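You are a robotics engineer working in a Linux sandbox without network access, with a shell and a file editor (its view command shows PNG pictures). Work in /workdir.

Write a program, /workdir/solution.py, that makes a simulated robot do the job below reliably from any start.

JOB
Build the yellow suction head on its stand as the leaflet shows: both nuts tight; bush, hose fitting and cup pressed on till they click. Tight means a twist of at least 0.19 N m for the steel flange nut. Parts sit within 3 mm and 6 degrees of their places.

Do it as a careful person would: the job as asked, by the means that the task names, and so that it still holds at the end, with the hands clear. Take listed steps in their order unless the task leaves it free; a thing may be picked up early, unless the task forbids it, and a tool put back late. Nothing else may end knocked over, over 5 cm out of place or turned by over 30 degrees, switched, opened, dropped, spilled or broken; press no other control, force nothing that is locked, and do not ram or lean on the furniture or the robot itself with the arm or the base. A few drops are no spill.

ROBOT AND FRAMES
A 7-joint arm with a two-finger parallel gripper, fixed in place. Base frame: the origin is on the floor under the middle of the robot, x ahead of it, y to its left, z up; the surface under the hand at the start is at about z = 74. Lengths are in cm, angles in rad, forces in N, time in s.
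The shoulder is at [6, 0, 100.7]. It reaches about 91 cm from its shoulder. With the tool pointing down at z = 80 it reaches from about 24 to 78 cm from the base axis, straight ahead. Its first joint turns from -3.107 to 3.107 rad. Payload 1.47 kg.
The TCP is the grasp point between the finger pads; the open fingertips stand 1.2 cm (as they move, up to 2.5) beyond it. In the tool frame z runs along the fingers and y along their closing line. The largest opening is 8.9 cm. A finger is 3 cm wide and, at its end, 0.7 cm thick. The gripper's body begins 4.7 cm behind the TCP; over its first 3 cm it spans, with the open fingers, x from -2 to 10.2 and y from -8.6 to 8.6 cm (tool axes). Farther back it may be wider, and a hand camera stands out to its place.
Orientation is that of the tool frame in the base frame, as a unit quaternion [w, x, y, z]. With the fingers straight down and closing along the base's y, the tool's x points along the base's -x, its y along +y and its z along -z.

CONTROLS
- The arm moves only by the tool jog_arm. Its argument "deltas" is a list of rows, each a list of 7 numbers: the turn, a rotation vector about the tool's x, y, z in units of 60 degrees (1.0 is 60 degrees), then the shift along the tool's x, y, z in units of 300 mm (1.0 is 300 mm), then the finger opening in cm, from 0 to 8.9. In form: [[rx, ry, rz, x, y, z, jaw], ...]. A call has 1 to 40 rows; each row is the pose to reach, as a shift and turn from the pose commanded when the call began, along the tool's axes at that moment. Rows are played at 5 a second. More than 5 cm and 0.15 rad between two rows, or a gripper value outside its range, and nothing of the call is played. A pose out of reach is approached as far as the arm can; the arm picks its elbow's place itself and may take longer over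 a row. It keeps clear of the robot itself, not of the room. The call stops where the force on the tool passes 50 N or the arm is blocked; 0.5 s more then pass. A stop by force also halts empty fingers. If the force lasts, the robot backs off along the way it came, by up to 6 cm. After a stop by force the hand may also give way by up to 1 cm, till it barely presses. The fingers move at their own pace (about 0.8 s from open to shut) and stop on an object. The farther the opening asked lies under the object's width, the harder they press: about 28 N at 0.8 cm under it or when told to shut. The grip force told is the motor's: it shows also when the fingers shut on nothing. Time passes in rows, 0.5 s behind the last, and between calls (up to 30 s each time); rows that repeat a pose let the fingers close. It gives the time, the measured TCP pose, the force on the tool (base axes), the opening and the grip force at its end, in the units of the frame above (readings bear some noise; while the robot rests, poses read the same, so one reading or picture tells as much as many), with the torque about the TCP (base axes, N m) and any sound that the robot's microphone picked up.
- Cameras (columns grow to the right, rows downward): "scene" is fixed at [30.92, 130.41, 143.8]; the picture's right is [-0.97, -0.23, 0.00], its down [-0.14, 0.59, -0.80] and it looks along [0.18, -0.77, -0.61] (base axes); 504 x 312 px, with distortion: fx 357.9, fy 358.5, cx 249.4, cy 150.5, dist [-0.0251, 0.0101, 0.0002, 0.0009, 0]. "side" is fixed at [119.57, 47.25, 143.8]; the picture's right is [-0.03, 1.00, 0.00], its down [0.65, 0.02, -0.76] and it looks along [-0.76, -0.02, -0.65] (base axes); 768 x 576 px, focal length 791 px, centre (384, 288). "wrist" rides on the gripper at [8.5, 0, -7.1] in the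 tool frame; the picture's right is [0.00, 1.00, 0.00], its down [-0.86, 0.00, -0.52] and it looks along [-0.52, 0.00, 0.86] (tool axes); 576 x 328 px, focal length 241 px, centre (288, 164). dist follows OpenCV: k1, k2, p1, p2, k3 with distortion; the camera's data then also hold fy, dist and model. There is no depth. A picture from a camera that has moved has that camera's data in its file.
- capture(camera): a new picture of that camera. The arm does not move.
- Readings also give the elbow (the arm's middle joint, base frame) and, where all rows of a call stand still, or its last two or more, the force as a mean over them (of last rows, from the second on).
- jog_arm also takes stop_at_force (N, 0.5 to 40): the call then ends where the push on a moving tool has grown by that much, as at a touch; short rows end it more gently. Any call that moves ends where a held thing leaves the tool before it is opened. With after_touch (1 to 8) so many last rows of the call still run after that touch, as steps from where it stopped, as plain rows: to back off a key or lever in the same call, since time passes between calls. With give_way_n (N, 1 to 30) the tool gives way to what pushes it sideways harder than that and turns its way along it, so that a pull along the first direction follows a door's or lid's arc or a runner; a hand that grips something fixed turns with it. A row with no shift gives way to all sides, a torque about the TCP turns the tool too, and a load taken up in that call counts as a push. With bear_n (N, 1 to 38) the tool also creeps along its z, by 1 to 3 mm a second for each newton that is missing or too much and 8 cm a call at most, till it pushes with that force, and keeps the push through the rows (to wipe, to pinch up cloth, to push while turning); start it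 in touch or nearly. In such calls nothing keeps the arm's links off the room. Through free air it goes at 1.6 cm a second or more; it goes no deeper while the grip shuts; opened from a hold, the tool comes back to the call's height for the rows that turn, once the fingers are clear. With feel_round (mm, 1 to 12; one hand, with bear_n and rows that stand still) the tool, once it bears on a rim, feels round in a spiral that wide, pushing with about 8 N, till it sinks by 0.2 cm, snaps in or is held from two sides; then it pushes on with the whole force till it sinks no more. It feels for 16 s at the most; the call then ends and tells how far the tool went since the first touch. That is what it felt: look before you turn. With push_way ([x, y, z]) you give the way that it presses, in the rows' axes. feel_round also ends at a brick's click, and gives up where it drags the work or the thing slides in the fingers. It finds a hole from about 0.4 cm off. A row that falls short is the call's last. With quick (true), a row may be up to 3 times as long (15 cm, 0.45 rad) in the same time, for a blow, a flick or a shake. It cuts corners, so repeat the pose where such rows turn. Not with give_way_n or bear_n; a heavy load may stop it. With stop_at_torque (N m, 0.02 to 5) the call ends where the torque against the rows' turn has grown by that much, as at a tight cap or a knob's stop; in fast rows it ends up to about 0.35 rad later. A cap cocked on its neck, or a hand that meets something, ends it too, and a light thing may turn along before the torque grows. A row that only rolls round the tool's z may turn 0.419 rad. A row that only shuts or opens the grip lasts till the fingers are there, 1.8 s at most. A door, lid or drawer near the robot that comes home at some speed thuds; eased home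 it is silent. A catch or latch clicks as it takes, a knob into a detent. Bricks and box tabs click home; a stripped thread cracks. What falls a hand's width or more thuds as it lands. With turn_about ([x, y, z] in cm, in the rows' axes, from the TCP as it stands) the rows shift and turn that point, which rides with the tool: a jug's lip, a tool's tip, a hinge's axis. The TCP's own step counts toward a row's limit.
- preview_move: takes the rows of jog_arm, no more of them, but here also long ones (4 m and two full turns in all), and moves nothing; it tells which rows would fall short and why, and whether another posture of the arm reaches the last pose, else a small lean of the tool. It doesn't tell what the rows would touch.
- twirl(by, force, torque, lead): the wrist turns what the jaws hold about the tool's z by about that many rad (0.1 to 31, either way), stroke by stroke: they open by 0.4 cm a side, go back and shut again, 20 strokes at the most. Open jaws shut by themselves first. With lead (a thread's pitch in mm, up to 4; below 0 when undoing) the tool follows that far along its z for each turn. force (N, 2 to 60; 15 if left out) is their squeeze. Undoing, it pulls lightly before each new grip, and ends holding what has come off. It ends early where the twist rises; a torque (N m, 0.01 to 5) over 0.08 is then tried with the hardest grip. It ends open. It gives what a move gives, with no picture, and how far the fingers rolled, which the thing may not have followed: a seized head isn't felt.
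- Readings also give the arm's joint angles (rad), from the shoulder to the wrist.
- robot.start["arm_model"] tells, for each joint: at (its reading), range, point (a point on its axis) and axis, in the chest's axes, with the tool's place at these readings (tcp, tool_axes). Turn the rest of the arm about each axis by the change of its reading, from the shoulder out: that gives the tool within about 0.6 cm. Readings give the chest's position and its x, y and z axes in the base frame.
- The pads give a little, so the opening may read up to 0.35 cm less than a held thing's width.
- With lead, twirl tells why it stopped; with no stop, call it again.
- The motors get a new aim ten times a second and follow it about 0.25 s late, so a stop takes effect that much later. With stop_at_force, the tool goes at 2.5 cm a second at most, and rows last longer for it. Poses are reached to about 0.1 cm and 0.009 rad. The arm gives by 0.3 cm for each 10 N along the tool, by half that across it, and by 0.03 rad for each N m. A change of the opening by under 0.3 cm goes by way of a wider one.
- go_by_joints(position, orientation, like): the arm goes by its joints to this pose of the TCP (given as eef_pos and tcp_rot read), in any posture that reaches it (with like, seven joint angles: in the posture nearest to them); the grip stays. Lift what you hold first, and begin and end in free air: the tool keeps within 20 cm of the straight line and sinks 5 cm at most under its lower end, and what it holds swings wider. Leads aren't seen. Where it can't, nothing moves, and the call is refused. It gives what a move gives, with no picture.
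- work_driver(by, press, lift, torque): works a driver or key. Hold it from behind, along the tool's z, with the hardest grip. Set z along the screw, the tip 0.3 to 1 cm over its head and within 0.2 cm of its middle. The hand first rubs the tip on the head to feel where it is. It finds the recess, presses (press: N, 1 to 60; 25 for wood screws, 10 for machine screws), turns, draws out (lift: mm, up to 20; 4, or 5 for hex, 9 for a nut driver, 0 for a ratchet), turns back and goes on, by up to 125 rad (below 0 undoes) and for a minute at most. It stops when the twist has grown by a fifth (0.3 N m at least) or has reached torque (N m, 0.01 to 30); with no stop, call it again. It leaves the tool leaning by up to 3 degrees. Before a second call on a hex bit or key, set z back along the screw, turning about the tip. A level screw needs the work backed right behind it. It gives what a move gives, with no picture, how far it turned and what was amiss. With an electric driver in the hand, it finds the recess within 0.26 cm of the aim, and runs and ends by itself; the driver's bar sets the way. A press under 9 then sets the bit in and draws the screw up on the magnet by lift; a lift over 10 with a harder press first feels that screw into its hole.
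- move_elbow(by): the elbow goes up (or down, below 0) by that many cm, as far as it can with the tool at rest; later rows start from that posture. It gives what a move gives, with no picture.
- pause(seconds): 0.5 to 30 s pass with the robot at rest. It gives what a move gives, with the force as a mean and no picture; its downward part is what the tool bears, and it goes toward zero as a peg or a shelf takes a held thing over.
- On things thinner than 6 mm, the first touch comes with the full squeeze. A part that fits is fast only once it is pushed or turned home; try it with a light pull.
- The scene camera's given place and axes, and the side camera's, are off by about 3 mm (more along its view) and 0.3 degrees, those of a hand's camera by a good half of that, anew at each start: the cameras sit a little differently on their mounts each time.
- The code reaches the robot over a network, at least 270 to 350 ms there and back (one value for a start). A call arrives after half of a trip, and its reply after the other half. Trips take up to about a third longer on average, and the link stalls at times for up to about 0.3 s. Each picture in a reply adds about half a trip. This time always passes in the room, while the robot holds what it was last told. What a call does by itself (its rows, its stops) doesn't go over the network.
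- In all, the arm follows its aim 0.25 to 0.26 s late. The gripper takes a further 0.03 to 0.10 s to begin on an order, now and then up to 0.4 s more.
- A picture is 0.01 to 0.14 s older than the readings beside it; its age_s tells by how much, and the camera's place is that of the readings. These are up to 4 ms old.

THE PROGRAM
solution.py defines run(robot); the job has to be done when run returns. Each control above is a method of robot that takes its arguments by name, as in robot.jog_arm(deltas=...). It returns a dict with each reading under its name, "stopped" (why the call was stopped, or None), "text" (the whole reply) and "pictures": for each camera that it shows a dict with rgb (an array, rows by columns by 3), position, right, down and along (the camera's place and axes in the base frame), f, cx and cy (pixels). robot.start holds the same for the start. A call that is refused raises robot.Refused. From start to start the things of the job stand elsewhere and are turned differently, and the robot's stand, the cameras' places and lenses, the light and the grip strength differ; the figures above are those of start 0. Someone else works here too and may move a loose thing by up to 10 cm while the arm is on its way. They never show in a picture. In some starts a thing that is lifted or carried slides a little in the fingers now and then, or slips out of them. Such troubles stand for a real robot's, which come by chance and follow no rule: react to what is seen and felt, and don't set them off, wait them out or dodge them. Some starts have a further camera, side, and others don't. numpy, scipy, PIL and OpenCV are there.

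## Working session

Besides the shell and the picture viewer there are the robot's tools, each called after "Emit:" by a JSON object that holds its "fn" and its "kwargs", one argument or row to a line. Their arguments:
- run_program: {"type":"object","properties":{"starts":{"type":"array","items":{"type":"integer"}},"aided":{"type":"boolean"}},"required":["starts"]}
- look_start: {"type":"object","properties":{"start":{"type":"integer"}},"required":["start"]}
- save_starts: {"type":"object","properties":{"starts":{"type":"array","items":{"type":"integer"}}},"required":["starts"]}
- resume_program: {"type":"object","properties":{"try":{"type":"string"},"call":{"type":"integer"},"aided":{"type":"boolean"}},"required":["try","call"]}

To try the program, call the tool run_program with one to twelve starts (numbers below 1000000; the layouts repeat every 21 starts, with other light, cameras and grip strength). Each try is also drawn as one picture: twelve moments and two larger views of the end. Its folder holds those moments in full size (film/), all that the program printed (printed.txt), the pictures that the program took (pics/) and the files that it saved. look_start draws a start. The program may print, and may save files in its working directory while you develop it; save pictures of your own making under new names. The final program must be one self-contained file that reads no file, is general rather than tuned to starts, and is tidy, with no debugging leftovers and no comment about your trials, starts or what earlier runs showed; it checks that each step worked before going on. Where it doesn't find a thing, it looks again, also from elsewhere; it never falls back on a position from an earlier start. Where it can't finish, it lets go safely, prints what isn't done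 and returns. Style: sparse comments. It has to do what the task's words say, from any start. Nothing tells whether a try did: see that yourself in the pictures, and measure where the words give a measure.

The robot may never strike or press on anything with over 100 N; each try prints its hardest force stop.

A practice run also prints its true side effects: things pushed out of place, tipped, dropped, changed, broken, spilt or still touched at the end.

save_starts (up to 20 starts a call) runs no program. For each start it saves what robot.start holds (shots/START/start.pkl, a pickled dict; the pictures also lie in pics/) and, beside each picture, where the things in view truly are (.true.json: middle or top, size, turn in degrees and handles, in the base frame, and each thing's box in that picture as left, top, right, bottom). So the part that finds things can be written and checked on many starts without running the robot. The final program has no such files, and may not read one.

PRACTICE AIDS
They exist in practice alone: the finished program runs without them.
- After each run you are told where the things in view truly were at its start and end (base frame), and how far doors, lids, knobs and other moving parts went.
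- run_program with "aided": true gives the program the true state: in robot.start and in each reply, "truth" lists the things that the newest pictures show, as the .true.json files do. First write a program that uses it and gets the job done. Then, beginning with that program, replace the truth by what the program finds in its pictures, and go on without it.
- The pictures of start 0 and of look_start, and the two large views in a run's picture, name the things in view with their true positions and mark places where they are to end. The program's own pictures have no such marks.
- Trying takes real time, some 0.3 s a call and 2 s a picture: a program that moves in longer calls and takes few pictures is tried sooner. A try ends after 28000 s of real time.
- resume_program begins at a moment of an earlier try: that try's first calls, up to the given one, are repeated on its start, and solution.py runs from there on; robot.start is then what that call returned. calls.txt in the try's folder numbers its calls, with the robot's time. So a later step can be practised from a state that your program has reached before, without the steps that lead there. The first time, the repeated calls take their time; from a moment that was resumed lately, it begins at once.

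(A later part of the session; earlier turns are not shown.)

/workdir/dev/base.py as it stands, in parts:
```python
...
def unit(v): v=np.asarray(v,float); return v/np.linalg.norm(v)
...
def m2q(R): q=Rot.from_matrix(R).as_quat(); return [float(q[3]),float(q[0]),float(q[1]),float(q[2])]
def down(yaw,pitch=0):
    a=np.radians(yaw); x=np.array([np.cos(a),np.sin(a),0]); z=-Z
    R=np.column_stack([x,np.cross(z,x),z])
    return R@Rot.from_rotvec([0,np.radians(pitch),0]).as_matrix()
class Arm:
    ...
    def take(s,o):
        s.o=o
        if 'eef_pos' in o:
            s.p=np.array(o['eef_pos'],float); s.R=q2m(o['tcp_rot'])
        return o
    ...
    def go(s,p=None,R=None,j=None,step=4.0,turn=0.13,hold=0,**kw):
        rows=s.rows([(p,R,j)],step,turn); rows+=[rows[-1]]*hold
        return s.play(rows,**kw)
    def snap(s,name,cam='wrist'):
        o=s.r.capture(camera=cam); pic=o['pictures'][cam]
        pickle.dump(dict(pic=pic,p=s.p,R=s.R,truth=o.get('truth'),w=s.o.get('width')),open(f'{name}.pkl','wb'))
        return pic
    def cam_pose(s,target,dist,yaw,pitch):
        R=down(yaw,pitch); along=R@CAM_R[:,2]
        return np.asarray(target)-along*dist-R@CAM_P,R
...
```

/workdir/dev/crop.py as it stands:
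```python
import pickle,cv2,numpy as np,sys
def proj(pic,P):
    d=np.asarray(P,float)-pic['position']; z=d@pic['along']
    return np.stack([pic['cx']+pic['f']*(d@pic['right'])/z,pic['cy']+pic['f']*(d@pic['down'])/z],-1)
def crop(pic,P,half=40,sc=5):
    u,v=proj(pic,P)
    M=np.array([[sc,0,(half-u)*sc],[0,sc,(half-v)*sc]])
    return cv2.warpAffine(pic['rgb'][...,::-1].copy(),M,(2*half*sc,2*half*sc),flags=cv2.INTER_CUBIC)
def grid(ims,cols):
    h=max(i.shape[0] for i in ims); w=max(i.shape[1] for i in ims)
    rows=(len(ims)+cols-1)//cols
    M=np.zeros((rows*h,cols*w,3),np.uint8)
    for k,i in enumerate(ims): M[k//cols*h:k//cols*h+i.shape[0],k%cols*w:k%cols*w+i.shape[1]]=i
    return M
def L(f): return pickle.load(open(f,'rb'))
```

View /workdir/v/a.png

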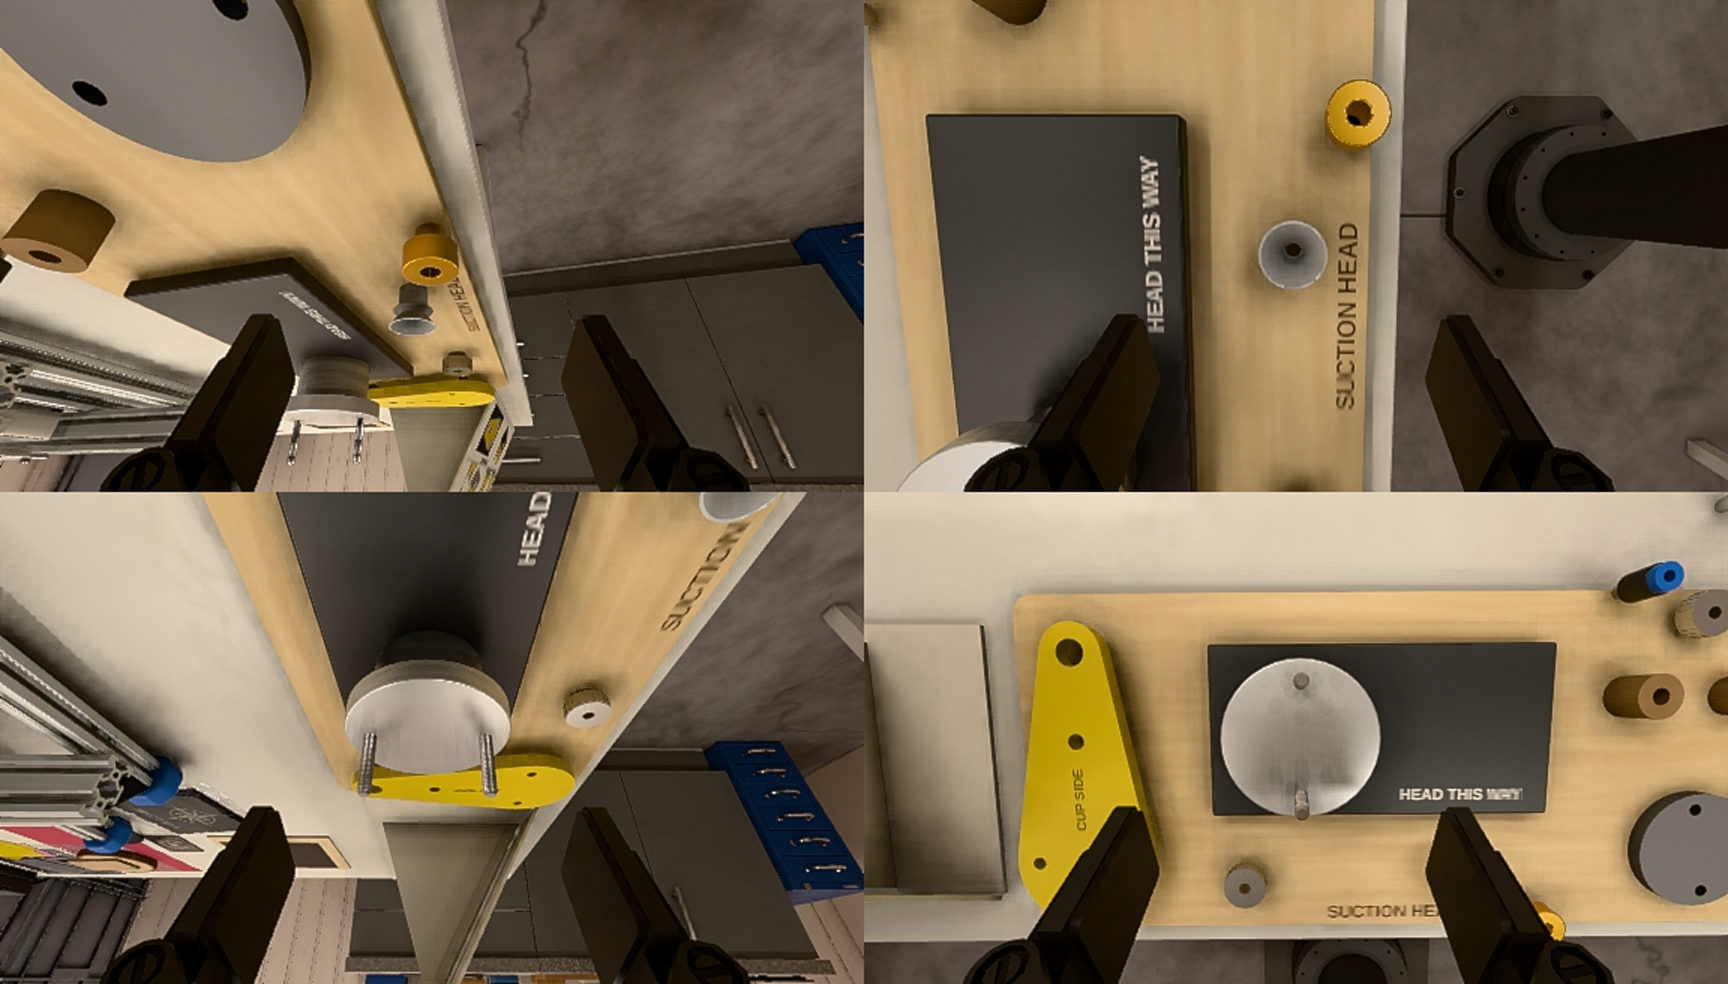

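View /workdir/runs/005_start3/film.png

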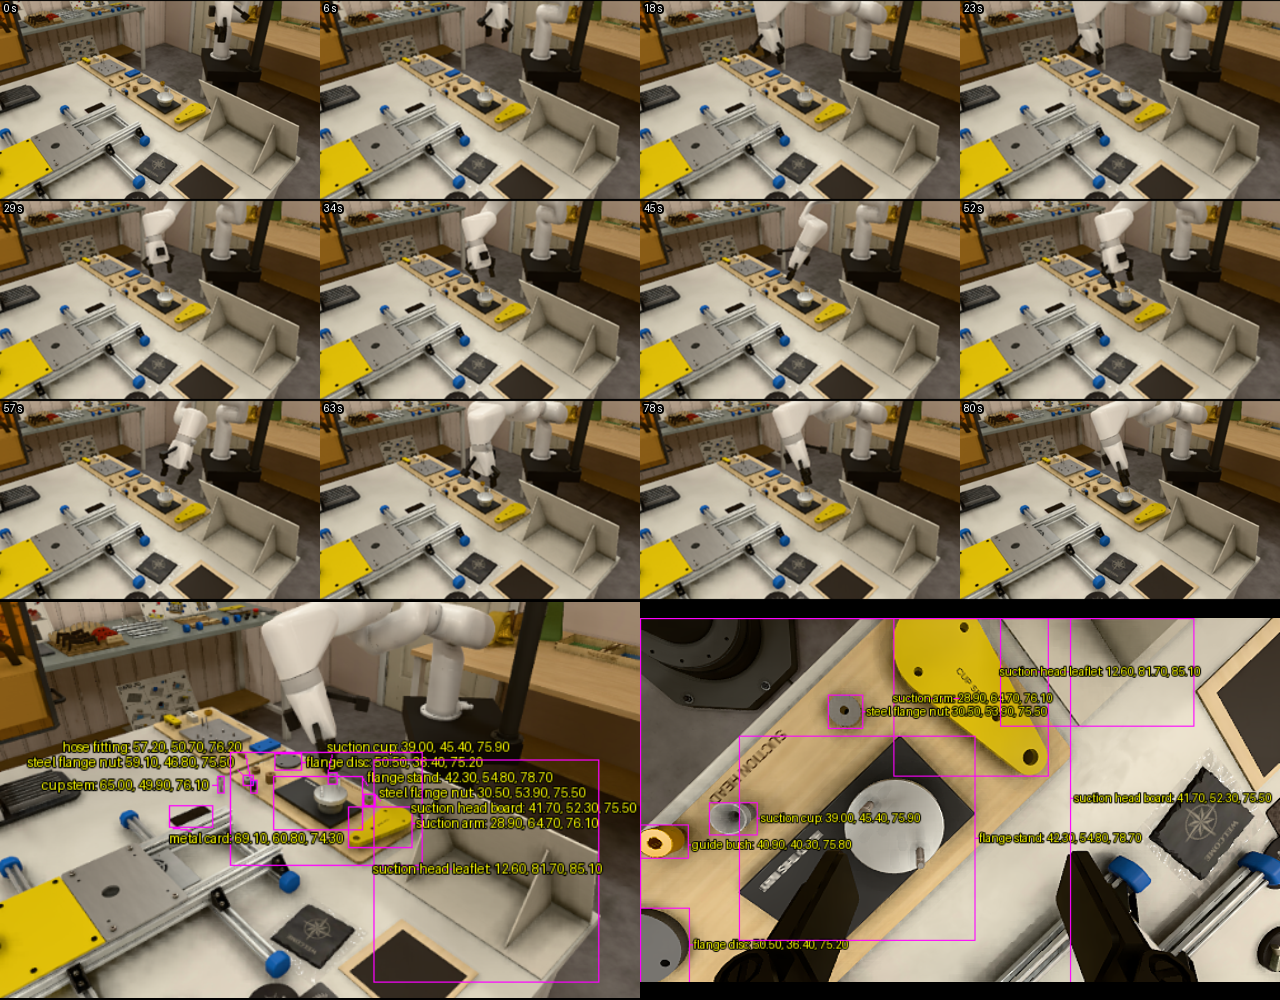

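```bash
cd /workdir; cat >> dev/base.py <<'E'
class Kin:
    def __init__(s,start):
        m=start['arm_model']; s.at=np.array(m['at']); s.lim=np.array(m['range']); s.pt=np.array(m['point'])+start['chest position']
        s.ax=np.array([unit(a) for a in m['axis']]); s.tcp=np.array(m['tcp'])+start['chest position']; s.R0=np.array(m['tool_axes']).T
    def fk(s,q):
        R=np.eye(3); t=np.zeros(3); A=[];P=[]
        for Ri,a,p in zip(Rot.from_rotvec(s.ax*(q-s.at)[:,None]).as_matrix(),s.ax,s.pt):
            A.append(R@a); P.append(R@p+t); t=R@(p-Ri@p)+t; R=R@Ri
        return R@s.tcp+t,R@s.R0,np.array(A),np.array(P)
    def ik(s,p,R):
        az=np.arctan2(p[1],p[0]-6); yaw=np.arctan2(R[1,1],R[0,1])+np.pi/2
        q=np.array([az,0.4,0,1.8,0,0.8,(az-yaw+np.pi)%(2*np.pi)-np.pi])
        for i in range(80):
            pp,RR,A,P=s.fk(q)
            e=np.r_[p-pp,30*Rot.from_matrix(R@RR.T).as_rotvec()]
            J=np.vstack([np.cross(A,pp-P).T,30*A.T])
            Ji=J.T@np.linalg.inv(J@J.T+4*np.eye(6))
            n=np.zeros(7); n[2]=-0.3*q[2]*(i<60); n[4]=-0.1*q[4]*(i<60)
            dq=Ji@e+n-Ji@(J@n); q=np.clip(q+dq*min(1,0.3/max(1e-9,abs(dq).max())),s.lim[:,0]+0.05,s.lim[:,1]-0.05)
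        return q,np.linalg.norm(e)
E
cat > dev/t3.py <<'E'
def run(robot):
    a=Arm(robot); K=Kin(robot.start)
    def jump(p,R):
        q,e=K.ik(np.array(p,float),R); o=a.take(robot.go_by_joints(position=list(map(float,p)),orientation=m2q(R),like=q.tolist())); print('jump',q,e,o['joint angles'],o['t'],o['eef_pos'])
    jump([45,15,100],down(45))
    B=np.array([45.2,13.5,75])
    P=B+U*8+V*-3.5
    a.go([*P[:2],85],down(45),hold=2); print(a.p,P)
    for i in range(3):
        o=a.take(robot.jog_arm(deltas=[[0,0,0,0,0,0,8.9]])); print('zero',o['eef_pos'],o['tcp_rot'],o['t'])
    for i in range(8):
        o=a.take(robot.jog_arm(deltas=[[0,0,0,0.03/30*(1 if i<4 else -1),0,0,8.9]])); print('x+',a.p@V,a.p@U,a.p[2],o['t'])
    for g in [(1,0,0),(0,3,-1),(-2,-2,2)]:
      g=np.array([*P[:2],85])+g
      for i in range(4):
        a.go(g,down(45)); print('go',a.p-g,Rot.from_matrix(down(45).T@a.R).as_rotvec())
    P=B+U*3.5+V*2.5
    P=B+U*5+V*13
    P=np.array([49,28.5,0])
    for w in [8.9,7,5,3,1.5,0]:
        a.go([*P[:2],90],down(45),j=w,hold=4)
        a.snap(f's{w}','side')
        a.go([*P[:2],77.2],down(45))
        o=a.go([*P[:2],74.5],step=0.1,stop_at_force=3)
        print(w,o['width'],o['eef_pos'],o['force'],o['stopped'],o['t'])
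        o=robot.pause(seconds=0.5); a.take(o); print(o['eef_pos'],o['force'])
        a.go([*P[:2],79]); a.snap(f'w{w}')
    print(o['text'])
E
cat dev/base.py dev/t3.py > solution.py; python3 -c "
import numpy as np
B=np.array([45.2,13.5]);d=np.array([49,28.5])-B;print(d@[.707,-.707],d@[.707,.707])"
```

```text
-7.918400000000002 13.291599999999997
```

Emit:
{"fn": "run_program", "kwargs": {
  "starts": [15],
  "aided": true
}}

```text
start 15: the program ran to its end; ended at 99 s after 67 calls; force stops 0; side effects: none; picture: runs/006_start15/film.png
truly, at the start (base frame, cm): flange disc middle [54.1, -2.5, 75.2], turned -35.0 degrees; suction arm middle [32.4, 25.8, 76.1], turned 45.0 degrees; cup stem middle [61.7, 10.2, 76.9], turned 163.0 degrees; steel flange nut middle [31.2, 15.4, 75.5], turned -131.0 degrees; steel flange nut middle [60.0, 17.7, 74.7], turned 46.0 degrees; guide bush middle [46.8, 2.3, 75.8], turned -45.0 degrees; hose fitting middle [55.4, 19.8, 75.4], turned -137.0 degrees; suction cup middle [42.6, 6.5, 75.9], turned -45.0 degrees; flange stand middle [45.9, 15.9, 78.7], turned -45.0 degrees; suction head board middle [45.2, 13.5, 75.5], turned -45.0 degrees; grey spacer middle [67.4, 22.7, 74.8], turned -45.0 degrees; riser block middle [61.0, -10.2, 75.4], turned -43.0 degrees; suction head leaflet middle [15.5, 41.6, 85.1], turned -46.0 degrees
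truly, at the end (base frame, cm): flange disc middle [54.1, -2.5, 75.2], turned -35.0 degrees; suction arm middle [32.4, 25.8, 76.1], turned 45.0 degrees; cup stem middle [61.7, 10.2, 76.9], turned 163.0 degrees; steel flange nut middle [31.2, 15.4, 75.5], turned -131.0 degrees; steel flange nut middle [60.0, 17.7, 74.7], turned 46.0 degrees; guide bush middle [46.8, 2.3, 75.8], turned -45.0 degrees; hose fitting middle [55.4, 19.8, 75.4], turned -137.0 degrees; suction cup middle [42.6, 6.5, 75.9], turned -45.0 degrees; flange stand middle [45.9, 15.9, 78.7], turned -45.0 degrees; suction head board middle [45.2, 13.5, 75.5], turned -45.0 degrees; grey spacer middle [67.4, 22.7, 74.8], turned -45.0 degrees; grey spacer middle [71.6, 26.9, 74.8], turned -45.0 degrees; metal card middle [72.6, 22.0, 74.3], turned -45.0 degrees; metal card middle [72.7, 21.9, 74.0], turned -45.0 degrees; engraved slate coaster middle [44.5, 53.6, 74.3], turned -34.0 degrees; bubble wrap sleeve middle [44.7, 54.1, 74.0]
y as much as was asked; the commanded pose now lies on the row's line, as far along as the tool got 42.0
[48.9, 28.46, 75.23] [0.2, 0.9, 1.8]
STOP stopped in row 17: the force on the tool changed by as much as was asked; the commanded pose now lies on the row's line, as far along as the tool got
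7 6.98 [49.13, 28.53, 75.88] [-0.3, -0.3, -0.1] stopped in row 17: the force on the tool changed by as much as was asked; the commanded pose now lies on the row's line, as far along as the tool got 53.9
[49.13, 28.52, 75.88] [-0.5, 0.8, -0.4]
STOP stopped in row 13: the force on the tool changed by as much as was asked; the commanded pose now lies on the row's line, as far along as the tool got
5 4.99 [48.97, 28.51, 76.28] [-0.1, -0.4, 0.6] stopped in row 13: the force on the tool changed by as much as was asked; the commanded pose now lies on the row's line, as far along as the tool got 65.1
[48.98, 28.52, 76.28] [-0.6, -0.6, 0.4]
STOP stopped in row 9: the force on the tool changed by as much as was asked; the commanded pose now lies on the row's line, as far along as the tool got
3 2.98 [49.09, 28.54, 76.49] [0.7, 0.5, 0.6] stopped in row 9: the force on the tool changed by as much as was asked; the commanded pose now lies on the row's line, as far along as the tool got 75.4
[49.09, 28.54, 76.49] [0.6, -1.2, 0.0]
STOP stopped in row 9: the force on the tool changed by as much as was asked; the commanded pose now lies on the row's line, as far along as the tool got
1.5 1.48 [48.88, 28.44, 76.54] [0.6, 0.4, 0.4] stopped in row 9: the force on the tool changed by as much as was asked; the commanded pose now lies on the row's line, as far along as the tool got 85.6
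[48.9, 28.46, 76.54] [1.8, 0.1, -0.4]
STOP stopped in row 10: the force on the tool changed by as much as was asked; the commanded pose now lies on the row's line, as far along as the tool got
0 0.03 [49.14, 28.5, 76.42] [-0.1, -0.2, 0.1] stopped in row 10: the force on the tool changed by as much as was asked; the commanded pose now lies on the row's line, as far along as the tool got 96.2
[49.12, 28.51, 76.42] [1.1, -0.8, 0.0]
t: 97.5
eef_pos: [49.12, 28.51, 76.42]
tcp_rot: [0.0, 0.924, 0.383, -0.001]
force: [1.1, -0.8, 0.0]
mean force: [0.15, -0.31, 0.16]
torque: [-0.01, 0.0, 0.0]
width: 0.03
grasp_force: 22.8
joint angles: [0.44, 0.473, 0.147, 2.051, -0.112, 0.627, -0.124]
elbow: [22.14, 8.42, 124.39]
chest position: [-0.0, -0.02, 100.7]
chest axes: [[1.0, 0.0, 0.0], [0.0, 1.0, 0.0], [0.0, 0.0, 1.0]]
```

```bash
cd /workdir; head -27 runs/006_start15/printed.txt | cut -c1-200; python3 -c "
exec(open('dev/crop.py').read())
r='runs/006_start15/'
ims=[]
for w in [8.9,3,0]:
    d=L(r+f's{w}.pkl'); ims.append(crop(d['pic'],d['p']+[0,0,6],half=80,sc=3)); print(d['p'])
for w in [8.9,3,0]:
    d=L(r+f'w{w}.pkl'); ims.append(cv2.resize(d['pic']['rgb'][...,::-1],(480,273)))
cv2.imwrite('v/a.png',grid(ims,3)[:760])
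"
```

```text
jump [ 0.367 -0.192  0.     2.151 -0.     1.183 -0.418] 1.8878270568965167e-14 [0.386, -0.19, -0.016, 2.15, -0.003, 1.183, -0.414] 3.4 [45.0, 15.02, 99.95]
[48.37  5.47 85.17] [48.382  5.368 75.   ]
zero [48.37, 5.48, 85.19] [0.0, 0.924, 0.383, 0.0] 6.9
zero [48.37, 5.48, 85.18] [0.0, 0.924, 0.383, 0.0] 7.9
zero [48.37, 5.48, 85.18] [0.0, 0.924, 0.383, 0.0] 9.1
x+ 38.09184230251931 30.313667709467286 85.09 10.1
x+ 38.16255298063797 30.370236251962215 85.09 11.2
x+ 38.13426870939051 30.356094116338486 85.09 12.2
x+ 38.13426870939051 30.356094116338486 85.09 13.3
x+ 38.13426870939051 30.356094116338486 85.09 14.5
x+ 38.05648696345999 30.433875862269005 85.09 15.6
x+ 38.06355803127185 30.42680479445714 85.09 16.7
x+ 38.077700166895575 30.426804794457134 85.0 17.9
go [ 0.008  0.052 -0.01 ] [ 0.001 -0.002 -0.   ]
go [-0.012 -0.048  0.   ] [ 0.  0. -0.]
go [-0.012 -0.038 -0.01 ] [ 0.  0. -0.]
go [-0.012 -0.038 -0.01 ] [ 0.  0. -0.]
go [-0.062  0.062  0.17 ] [ 0.001 -0.002  0.001]
go [ 0.058 -0.028 -0.06 ] [-0.005  0.007 -0.   ]
go [0.048 0.092 0.04 ] [ 0.  0. -0.]
go [ 0.008 -0.048 -0.02 ] [0.    0.    0.001]
go [-0.142 -0.018 -0.02 ] [-0.001  0.002 -0.   ]
go [-0.042 -0.008 -0.12 ] [ 0.001 -0.002 -0.   ]
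go [0.088 0.002 0.04 ] [ 0.001 -0.002 -0.   ]
go [0.088 0.002 0.04 ] [ 0.  0. -0.]
STOP stopped in row 23: the force on the tool changed by as much as was asked; the commanded pose now lies on the row's line, as far along as the tool got
8.9 8.87 [48.9, 28.47, 75.23] [0.5, 0.7, 1.1] stopped in row 23: the force on the tool changed by as much as was asked; the commanded pose now lies on the row's line, as far along as the tool got 42.0
[48.96 28.53 90.02]
[48.88 28.52 90.15]
[48.9  28.55 90.13]
```

View /workdir/v/a.png

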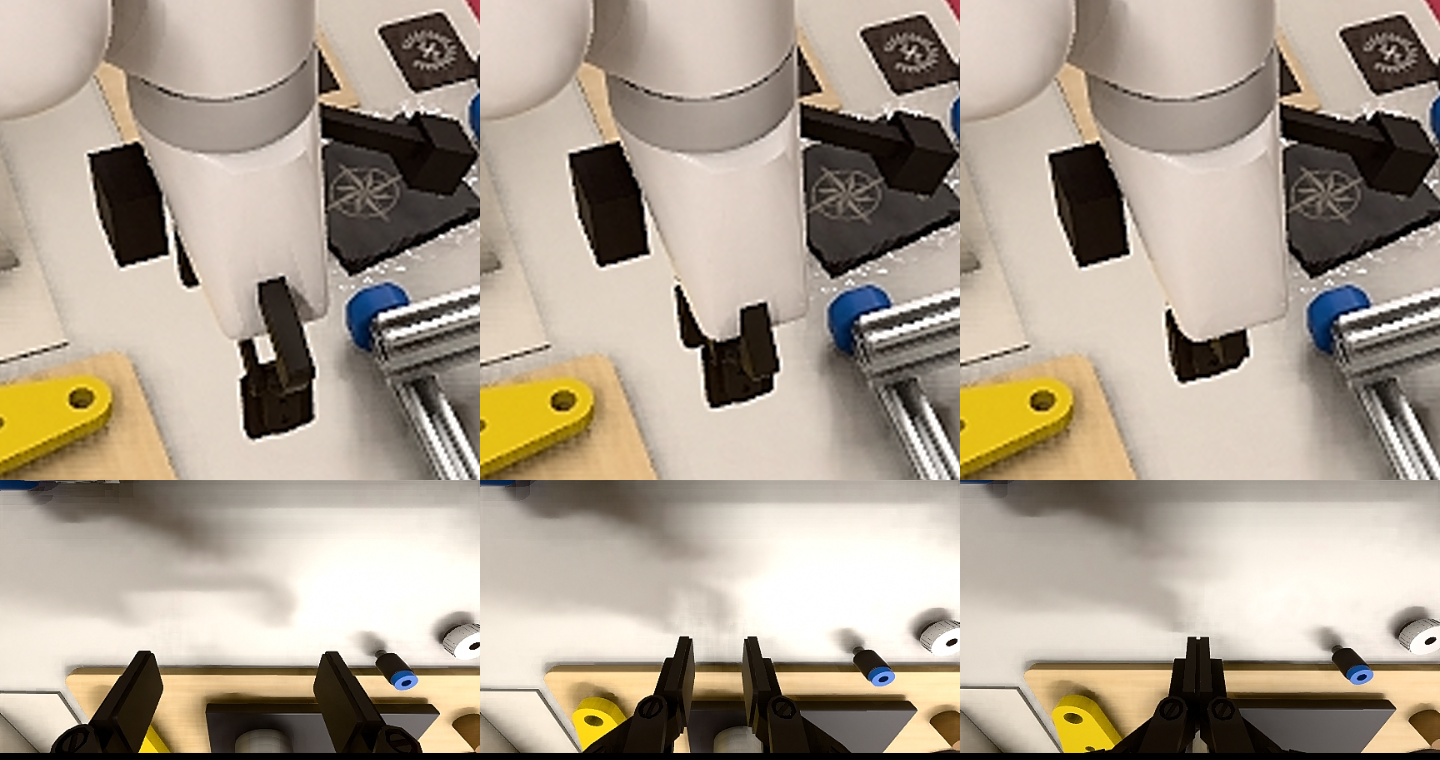

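```bash
cd /workdir; cat >> dev/base.py <<'E'
def truth_of(robot,a):
    T={}
    for o in [robot.start]:
        for t in o['truth']: T.setdefault(t['name'],[]).append(t)
    return T
E
cat > dev/t4.py <<'E'
def run(robot):
    a=Arm(robot); K=Kin(robot.start)
    def jump(p,R):
        q,e=K.ik(np.array(p,float),R); o=a.take(robot.go_by_joints(position=list(map(float,p)),orientation=m2q(R),like=q.tolist()))
    tr=robot.start['truth']; print(type(tr), str(tr)[:300])
    if isinstance(tr,dict): tr=tr['things']
    s=robot.start['pictures']['side']
    if abs(robot.start['eef_pos'][0]-43.36)<0.1:
        p=s['position']+s['along']*70+s['down']*8
        R=np.column_stack([s['right'],np.cross(s['down'],s['right']),s['down']])
        R=Rot.from_matrix(R).as_matrix()
        print(p,K.ik(p,R))
        jump(p,R); a.snap('prof','side')
        a.go(p,R@Rot.from_rotvec([0,0,np.pi/2]).as_matrix(),hold=2); a.snap('front','side')
        a.go(j=2,hold=4); a.snap('front2','side')
        a.go(j=8.9)
    jump([42,38,100],down(45))
    k=0
    for t in tr:
        if t['name'] in ('cup stem','hose fitting','guide bush','steel flange nut','suction cup') and (t['tilt']>10 or t['name']=='suction cup'):
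            c=np.array(t['centre']); az=np.degrees(np.arctan2(c[1],c[0]-6))
            for yaw,pitch,d in [(az,31,15),(az-60,20,15),(az+60,20,15),(az+150,-15,14.5),(az-90,-5,14),(az+90,-5,14)]:
                p,R=a.cam_pose(c,d,yaw,pitch)
                if K.ik(p,R)[1]>0.01: print('no',yaw); continue
                a.go([*a.p[:2],max(a.p[2],88)]); jump([*p[:2],92],R); a.go(p,R,hold=2,stop_at_force=8); a.snap(f"{t['name'].split()[-1]}_{k}"); k+=1
            a.go([*a.p[:2],92])
E
cat dev/base.py dev/t4.py > solution.py
```

```text
(no output)
```

Emit:
{"fn": "run_program", "kwargs": {
  "starts": [4,12,13,6],
  "aided": true
}}

```text
start 4: the program ran to its end; ended at 156 s after 58 calls; force stops 0; side effects: none; picture: runs/007_start4/film.png
truly, at the start (base frame, cm): flange disc middle [43.5, 29.4, 75.2], turned -35.0 degrees; suction arm middle [21.8, 57.6, 76.1], turned 45.0 degrees; cup stem middle [53.2, 45.6, 74.8], turned -5.0 degrees; steel flange nut middle [40.2, 59.9, 74.7], turned -27.0 degrees; steel flange nut middle [27.7, 42.6, 75.5], turned -45.0 degrees; guide bush middle [36.2, 34.1, 75.8], turned -45.0 degrees; hose fitting middle [42.3, 53.9, 75.4], turned -177.0 degrees; suction cup middle [31.9, 38.3, 75.9], turned -45.0 degrees; riser block middle [50.3, 21.7, 75.4], turned -43.0 degrees; jig plate middle [65.3, 15.7, 77.1], turned -45.0 degrees; card jig board middle [65.0, 14.9, 75.1], turned -45.0 degrees; brass clamp nut middle [70.6, 0.6, 75.5], turned -45.0 degrees; end stop middle [74.6, 4.6, 75.8], turned -50.0 degrees; toe clamp middle [79.2, 8.5, 75.9], turned -45.0 degrees
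truly, at the end (base frame, cm): flange disc middle [43.5, 29.4, 75.2], turned -35.0 degrees; suction arm middle [21.8, 57.6, 76.1], turned 45.0 degrees; cup stem middle [53.2, 45.6, 74.8], turned -5.0 degrees; steel flange nut middle [40.2, 59.9, 74.7], turned -27.0 degrees; steel flange nut middle [27.7, 42.6, 75.5], turned -45.0 degrees; guide bush middle [36.2, 34.1, 75.8], turned -45.0 degrees; hose fitting middle [42.3, 53.9, 75.4], turned -177.0 degrees; suction cup middle [31.9, 38.3, 75.9], turned -45.0 degrees; flange stand middle [35.3, 47.7, 78.7], turned -45.0 degrees; suction head board middle [34.6, 45.3, 75.5], turned -45.0 degrees; riser block middle [50.3, 21.7, 75.4], turned -43.0 degrees; grey spacer middle [56.8, 54.5, 74.8], turned -45.0 degrees; metal card middle [62.0, 53.8, 74.3], turned -45.0 degrees; metal card middle [62.1, 53.8, 74.2], turned -45.0 degrees; metal card middle [62.1, 53.8, 74.1], turned -46.0 degrees; metal card middle [62.1, 53.7, 74.0], turned -45.0 degrees
<class 'list'> [{'name': 'flange disc', 'centre': [43.5, 29.4, 75.2], 'size': [6.8, 6.8, 0.8], 'yaw': -35.0, 'tilt': 0, 'foot_top_z': [74.8, 75.6]}, {'name': 'suction arm', 'centre': [21.8, 57.6, 76.1], 'size': [16.8, 7.4, 1.0], 'yaw': 45.0, 'tilt': 0, 'foot_top_z': [75.6, 76.6]}, {'name': 'cup stem', 'centre': [5
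[56.583 32.702 98.425] (array([ 0.828,  0.269, -0.073,  1.802, -0.769,  0.952,  0.052]), np.float64(4.61382129531131e-14))

start 12: the program ran to its end; ended at 146 s after 51 calls; force stops 0; side effects: none; picture: runs/007_start12/film.png
truly, at the start (base frame, cm): flange disc middle [40.9, 27.7, 75.2], turned 92.0 degrees; suction arm middle [21.8, 57.6, 76.1], turned 45.0 degrees; cup stem middle [30.0, 42.2, 76.9], turned 94.0 degrees; steel flange nut middle [21.3, 44.8, 75.5], turned -114.0 degrees; steel flange nut middle [44.5, 54.1, 74.7], turned 134.0 degrees; guide bush middle [47.8, 36.8, 75.8], turned 111.0 degrees; hose fitting middle [39.3, 58.5, 74.8], turned -25.0 degrees; suction cup middle [54.6, 39.2, 75.9], turned -80.0 degrees; riser block middle [50.3, 21.7, 75.4], turned -43.0 degrees; jig plate middle [65.3, 15.7, 77.1], turned -45.0 degrees; card jig board middle [65.0, 14.9, 75.1], turned -45.0 degrees; brass clamp nut middle [70.6, 0.6, 75.5], turned -45.0 degrees; end stop middle [74.6, 4.6, 75.8], turned -50.0 degrees
truly, at the end (base frame, cm): flange disc middle [40.9, 27.7, 75.2], turned 92.0 degrees; suction arm middle [21.8, 57.6, 76.1], turned 45.0 degrees; cup stem middle [30.0, 42.2, 76.9], turned 94.0 degrees; steel flange nut middle [21.3, 44.8, 75.5], turned -114.0 degrees; steel flange nut middle [44.5, 54.1, 74.7], turned 134.0 degrees; guide bush middle [47.8, 36.8, 75.8], turned 111.0 degrees; hose fitting middle [39.3, 58.5, 74.8], turned -25.0 degrees; suction cup middle [54.6, 39.2, 75.9], turned -80.0 degrees; grey spacer middle [56.8, 54.5, 74.8], turned -45.0 degrees; riser block middle [50.3, 21.7, 75.4], turned -43.0 degrees; metal card middle [62.0, 53.8, 74.3], turned -45.0 degrees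; metal card middle [62.1, 53.8, 74.2], turned -45.0 degrees; metal card middle [62.1, 53.8, 74.1], turned -46.0 degrees; metal card middle [62.1, 53.7, 74.0], turned -45.0 degrees; grey spacer middle [61.0, 58.7, 74.8], turned -45.0 degrees; suction head board middle [34.6, 45.3, 75.5], turned -45.0 degrees
<class 'list'> [{'name': 'flange disc', 'centre': [40.9, 27.7, 75.2], 'size': [6.8, 6.8, 0.8], 'yaw': 92.0, 'tilt': 0, 'foot_top_z': [74.8, 75.6]}, {'name': 'suction arm', 'centre': [21.8, 57.6, 76.1], 'size': [16.8, 7.4, 1.0], 'yaw': 45.0, 'tilt': 0, 'foot_top_z': [75.6, 76.6]}, {'name': 'cup stem', 'centre': [30

start 13: the program ran to its end; ended at 145 s after 51 calls; force stops 0; side effects: none; picture: runs/007_start13/film.png
truly, at the start (base frame, cm): flange disc middle [47.0, 32.9, 75.2], turned -35.0 degrees; suction arm middle [25.4, 61.2, 76.1], turned 45.0 degrees; cup stem middle [49.6, 45.7, 76.9], turned 132.0 degrees; steel flange nut middle [24.0, 49.0, 75.5], turned 58.0 degrees; steel flange nut middle [33.4, 46.2, 75.5], turned -127.0 degrees; guide bush middle [46.1, 57.2, 75.1], turned 133.0 degrees; hose fitting middle [39.0, 36.5, 76.2], turned 172.0 degrees; suction cup middle [56.9, 42.7, 75.9], turned 164.0 degrees; riser block middle [53.9, 25.2, 75.4], turned -43.0 degrees
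truly, at the end (base frame, cm): flange disc middle [47.0, 32.9, 75.2], turned -35.0 degrees; suction arm middle [25.4, 61.2, 76.1], turned 45.0 degrees; cup stem middle [49.6, 45.7, 76.9], turned 132.0 degrees; steel flange nut middle [23.9, 49.0, 75.5], turned 58.0 degrees; steel flange nut middle [33.4, 46.2, 75.5], turned -127.0 degrees; guide bush middle [46.1, 57.2, 75.1], turned 133.0 degrees; hose fitting middle [39.0, 36.5, 76.2], turned 172.0 degrees; suction cup middle [56.9, 42.7, 75.9], turned 164.0 degrees; grey spacer middle [60.4, 58.1, 74.8], turned -45.0 degrees; riser block middle [53.9, 25.2, 75.4], turned -43.0 degrees; metal card middle [65.5, 57.3, 74.3], turned -45.0 degrees; metal card middle [65.6, 57.3, 74.1], turned -46.0 degrees; metal card middle [65.6, 57.2, 74.0], turned -45.0 degrees; suction head board middle [38.2, 48.8, 75.5], turned -45.0 degrees; flange stand middle [38.8, 51.3, 78.7], turned -45.0 degrees; grey spacer middle [64.5, 62.3, 74.8], turned -45.0 degrees
<class 'list'> [{'name': 'flange disc', 'centre': [47.0, 32.9, 75.2], 'size': [6.8, 6.8, 0.8], 'yaw': -35.0, 'tilt': 0, 'foot_top_z': [74.8, 75.6]}, {'name': 'suction arm', 'centre': [25.4, 61.2, 76.1], 'size': [16.8, 7.4, 1.0], 'yaw': 45.0, 'tilt': 0, 'foot_top_z': [75.6, 76.6]}, {'name': 'cup stem', 'centre': [4

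start 6: the program ran to its end; ended at 145 s after 51 calls; force stops 0; side effects: none; picture: runs/007_start6/film.png
truly, at the start (base frame, cm): flange disc middle [47.0, 25.8, 75.2], turned -35.0 degrees; suction arm middle [25.4, 54.1, 76.1], turned 45.0 degrees; cup stem middle [56.8, 37.1, 76.9], turned 121.0 degrees; steel flange nut middle [46.2, 50.5, 75.1], turned 138.0 degrees; steel flange nut middle [53.8, 46.6, 74.7], turned -177.0 degrees; guide bush middle [37.3, 33.7, 75.8], turned 120.0 degrees; hose fitting middle [40.9, 52.4, 76.2], turned -54.0 degrees; suction cup middle [51.7, 31.6, 75.9], turned -28.0 degrees; flange stand middle [38.8, 44.2, 78.7], turned -45.0 degrees; suction head board middle [38.2, 41.7, 75.5], turned -45.0 degrees; suction head leaflet middle [8.5, 70.5, 85.1], turned -47.0 degrees
truly, at the end (base frame, cm): flange disc middle [47.0, 25.8, 75.2], turned -35.0 degrees; suction arm middle [25.4, 54.1, 76.1], turned 45.0 degrees; cup stem middle [56.8, 37.1, 76.9], turned 121.0 degrees; steel flange nut middle [46.2, 50.5, 75.1], turned 138.0 degrees; steel flange nut middle [53.8, 46.6, 74.7], turned -177.0 degrees; guide bush middle [37.3, 33.7, 75.8], turned 120.0 degrees; hose fitting middle [40.9, 52.4, 76.2], turned -54.0 degrees; suction cup middle [51.7, 31.6, 75.9], turned -28.0 degrees; riser block middle [53.9, 18.1, 75.4], turned -43.0 degrees; suction head board middle [38.2, 41.7, 75.5], turned -45.0 degrees; flange stand middle [38.8, 44.2, 78.7], turned -45.0 degrees; grey spacer middle [60.4, 51.0, 74.8], turned -45.0 degrees; metal card middle [65.5, 50.2, 74.3], turned -45.0 degrees; metal card middle [65.6, 50.1, 74.0], turned -45.0 degrees; metal card middle [65.6, 50.2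, 74.1], turned -46.0 degrees; jig plate middle [68.8, 12.2, 77.1], turned -45.0 degrees
<class 'list'> [{'name': 'flange disc', 'centre': [47.0, 25.8, 75.2], 'size': [6.8, 6.8, 0.8], 'yaw': -35.0, 'tilt': 0, 'foot_top_z': [74.8, 75.6]}, {'name': 'suction arm', 'centre': [25.4, 54.1, 76.1], 'size': [16.8, 7.4, 1.0], 'yaw': 45.0, 'tilt': 0, 'foot_top_z': [75.6, 76.6]}, {'name': 'cup stem', 'centre': [5
STOP stopped in row 6: the force on the tool changed by as much as was asked; the commanded pose now lies on the row's line, as far along as the tool got
```

```bash
cd /workdir; cat >> dev/crop.py <<'E'
def plane(pic,c,ex,ey,half=2.6,ppc=70,ticks=True):
    n=int(2*half*ppc); g=(np.arange(n)-n/2)/ppc
    P=np.asarray(c)+g[None,:,None]*np.asarray(ex)-g[:,None,None]*np.asarray(ey)
    uv=proj(pic,P).astype(np.float32)
    im=cv2.remap(pic['rgb'][...,::-1].copy(),uv[...,0]-0.5,uv[...,1]-0.5,cv2.INTER_CUBIC)
    if ticks:
      st=0.5 if half<6 else 2
      for a in np.arange(-int(half/st),int(half/st)+1)*st:
        for b in np.arange(-int(half/st),int(half/st)+1)*st:
            cv2.circle(im,(int(n/2+a*ppc),int(n/2+b*ppc)),1 if (a or b) else 2,(0,0,255),-1)
    return im
def facing(pic,c,**k):
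    d=np.asarray(c)-pic['position']; d/=np.linalg.norm(d)
    ex=pic['right']-d*(d@pic['right']); ex/=np.linalg.norm(ex); ey=np.cross(ex,d)
    if d[2]>-0.95: ex=np.cross(d,[0,0,1]); ex/=np.linalg.norm(ex); ey=np.cross(ex,d)
    return plane(pic,c,ex,ey,**k)
E
ls runs/007_start{4,12,13,6}/*.pkl | xargs -n1 basename | tr '\n' ' '; python3 -c "
exec(open('dev/crop.py').read())
import glob
ims=[]
for s,n,c in [(4,'stem',[53.2,45.6,74.8]),(12,'fitting',[39.3,58.5,74.8]),(13,'bush',[46.1,57.2,75.1]),(6,'nut',[46.2,50.5,75.1]),(4,'cup',[31.9,38.3,75.9])]:
    fs=sorted(glob.glob(f'runs/007_start{s}/{n}_*.pkl'),key=lambda f:int(f.split('_')[-1][:-4]))
    for f in [fs[i] for i in (0,1,3,4,5)]: ims.append(facing(L(f)['pic'],c,half=2.6,ppc=56))
cv2.imwrite('v/a.png',grid(ims,5))
ims=[]
for n in ['prof','front','front2']:
    d=L(f'runs/007_start4/{n}.pkl'); R=d['R']; ex=R[:,0] if n=='prof' else -R[:,1]
    ims.append(plane(d['pic'],d['p']-10*R[:,2],ex,-R[:,2],half=14,ppc=20))
cv2.imwrite('v/b.png',grid(ims,3))
"
```

```text
cup_10.pkl cup_11.pkl cup_6.pkl cup_7.pkl cup_8.pkl cup_9.pkl fitting_0.pkl fitting_1.pkl fitting_2.pkl fitting_3.pkl fitting_4.pkl fitting_5.pkl bush_0.pkl bush_1.pkl bush_2.pkl bush_3.pkl bush_4.pkl bush_5.pkl cup_10.pkl cup_11.pkl cup_6.pkl cup_7.pkl cup_8.pkl cup_9.pkl cup_10.pkl cup_11.pkl cup_6.pkl cup_7.pkl cup_8.pkl cup_9.pkl front.pkl front2.pkl prof.pkl stem_0.pkl stem_1.pkl stem_2.pkl stem_3.pkl stem_4.pkl stem_5.pkl cup_10.pkl cup_11.pkl cup_6.pkl cup_7.pkl cup_8.pkl cup_9.pkl nut_0.pkl nut_1.pkl nut_2.pkl nut_3.pkl nut_4.pkl nut_5.pkl 
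```

View /workdir/v/a.png

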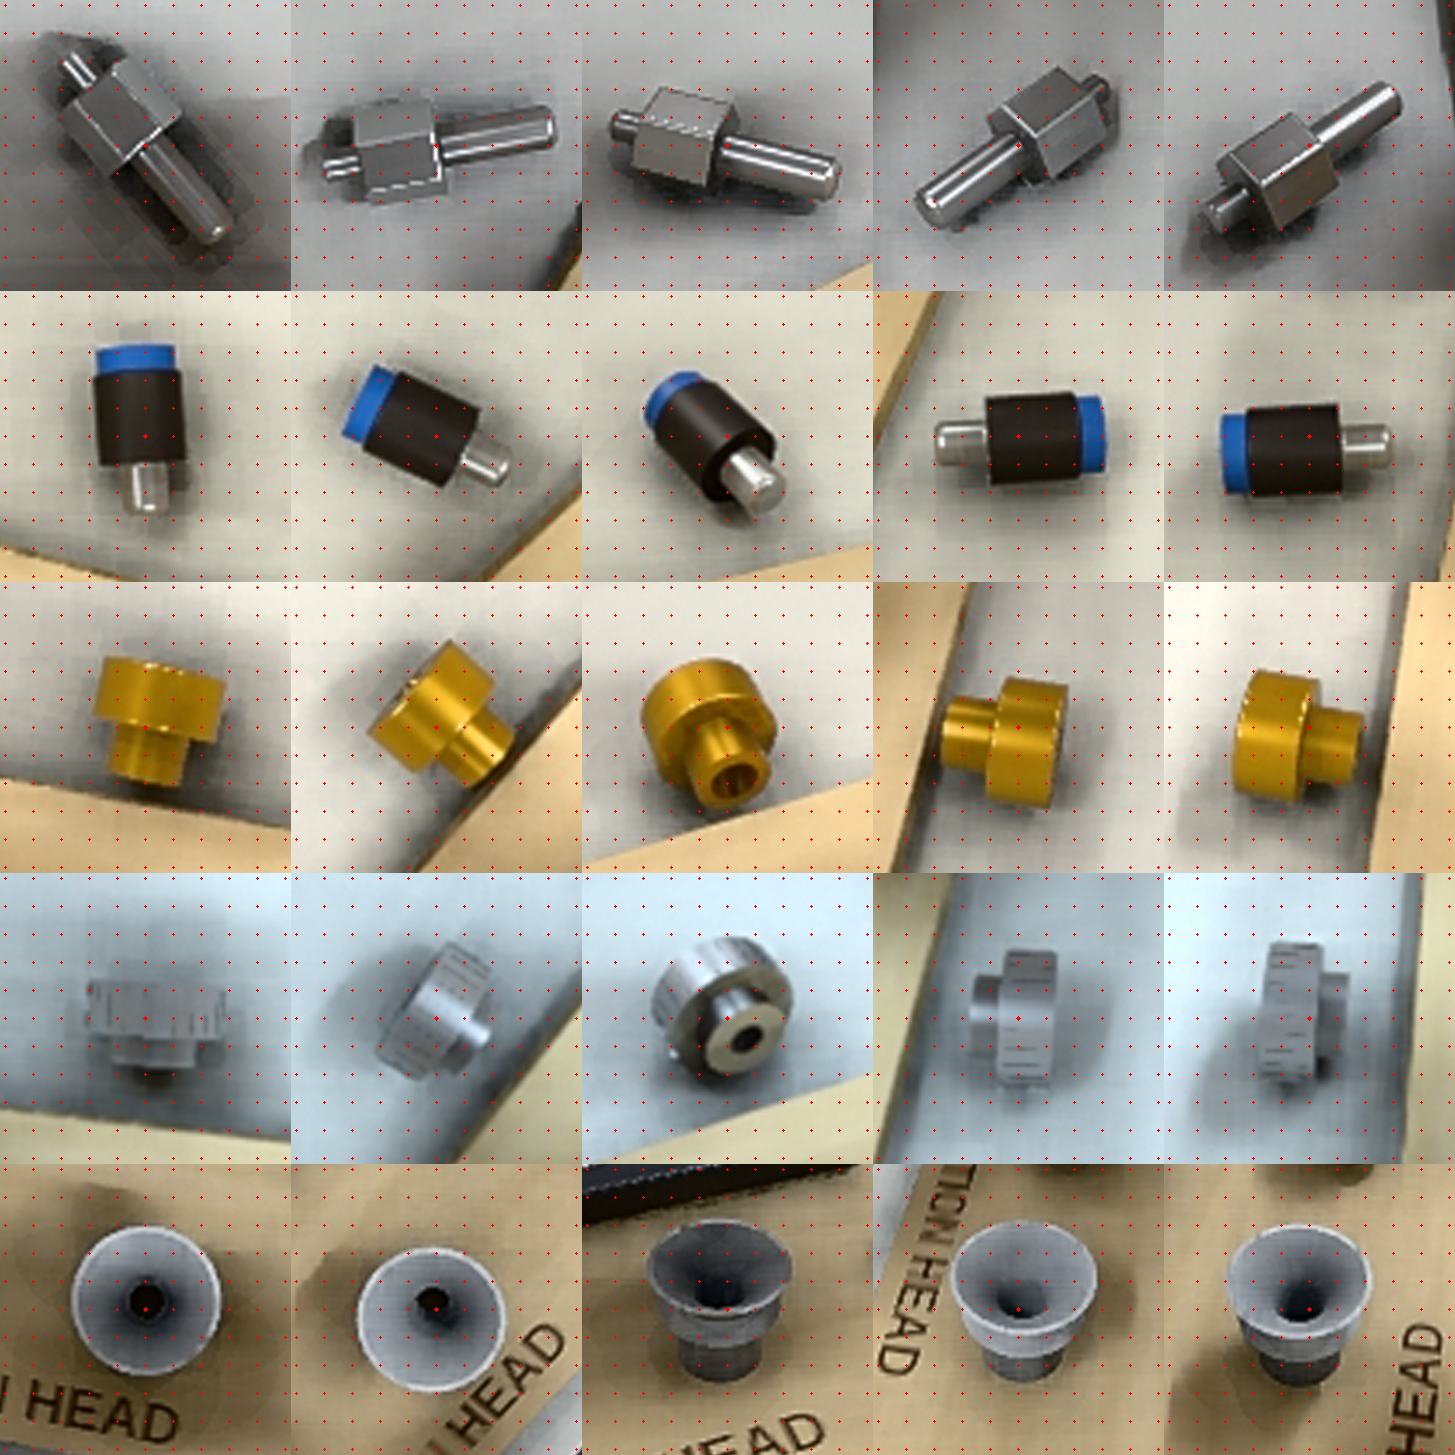

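View /workdir/v/b.png

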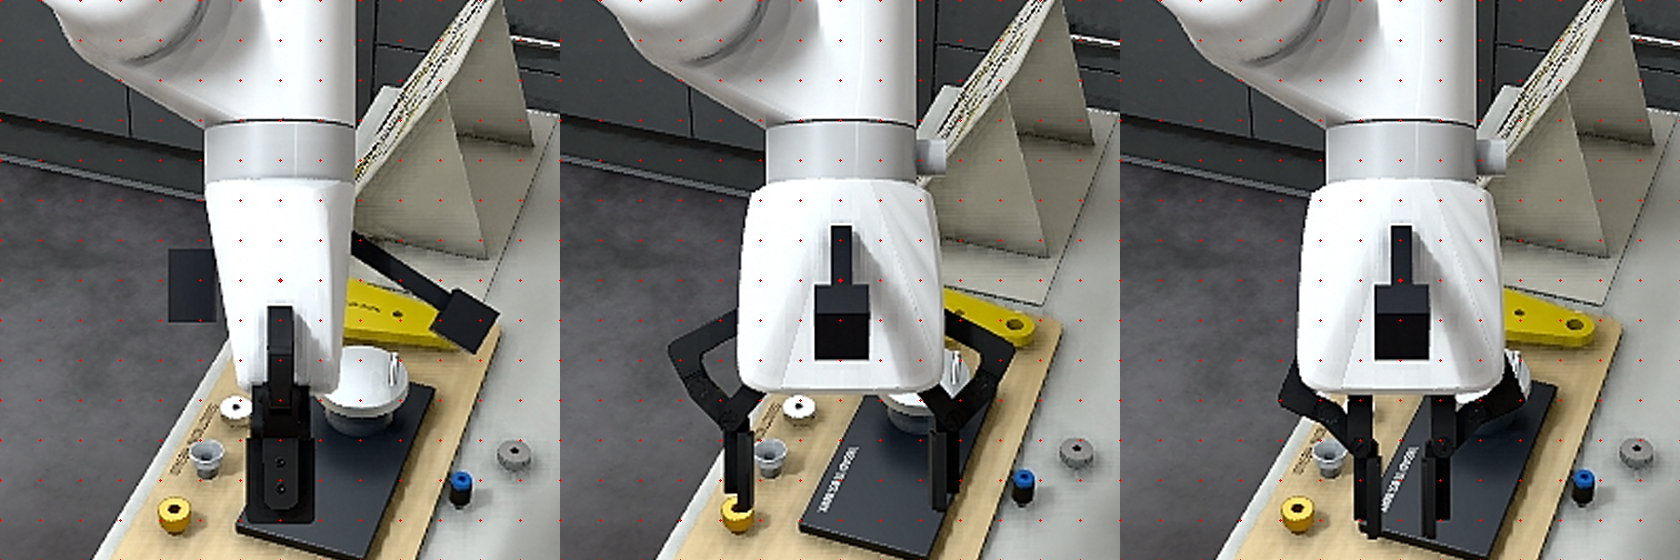

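```bash
cd /workdir; python3 - <<'E'
import json,glob
S={}
for s in range(21):
    T={}
    for ss in (s,s+21):
      for f in glob.glob(f'shots/{ss}/pics/*.true.json'):
        for t in json.load(open(f))['things']:
            if t['name'] in ('cup stem','flange disc','flange stand','guide bush','hose fitting','steel flange nut','suction arm','suction cup'): T[(t['name'],tuple(t['centre']))]=t
    S[s]=list(T.values()); print(s,len(S[s]),end='; ')
json.dump(S,open('dev/layouts.json','w'))
E
cat > dev/t5.py <<'E'
def run(robot):
    a=Arm(robot); K=Kin(robot.start)
    def jump(p,R):
        q,e=K.ik(np.array(p,float),R); o=a.take(robot.go_by_joints(position=list(map(float,p)),orientation=m2q(R),like=q.tolist()))
    tr=robot.start['truth']
    arm=np.array([t['centre'] for t in tr if t['name']=='suction arm'][0])
    F=arm+np.array([13.4,-9.9,-1.3])-4.9*U
    jump([38,28,106],down(40,25)); a.snap('over')
    views=[(-5,2,0,25,24),(8,0,0,25,24),(21,2,0,25,24),(22,13,0,28,24),(9,14,0,28,24),(-4,13,0,28,24),(0,0,-90,10,22),(8,0,-100,-10,24),(6,0,90,0,24),(2,0,150,5,24)]
    for k,(u,v,yaw,pitch,d) in enumerate(views):
        p,R=a.cam_pose(F+u*U+v*V,d,45+yaw,pitch)
        if K.ik(p,R)[1]>0.01: print('no',k); continue
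        a.go(p,R,hold=1); a.snap(f'sv{k}')
E
cat dev/base.py dev/t5.py > solution.py
```

```text
0 9; 1 9; 2 9; 3 9; 4 9; 5 9; 6 9; 7 9; 8 9; 9 9; 10 11; 11 9; 12 11; 13 11; 14 9; 15 9; 16 9; 17 12; 18 9; 19 9; 20 9; 
```

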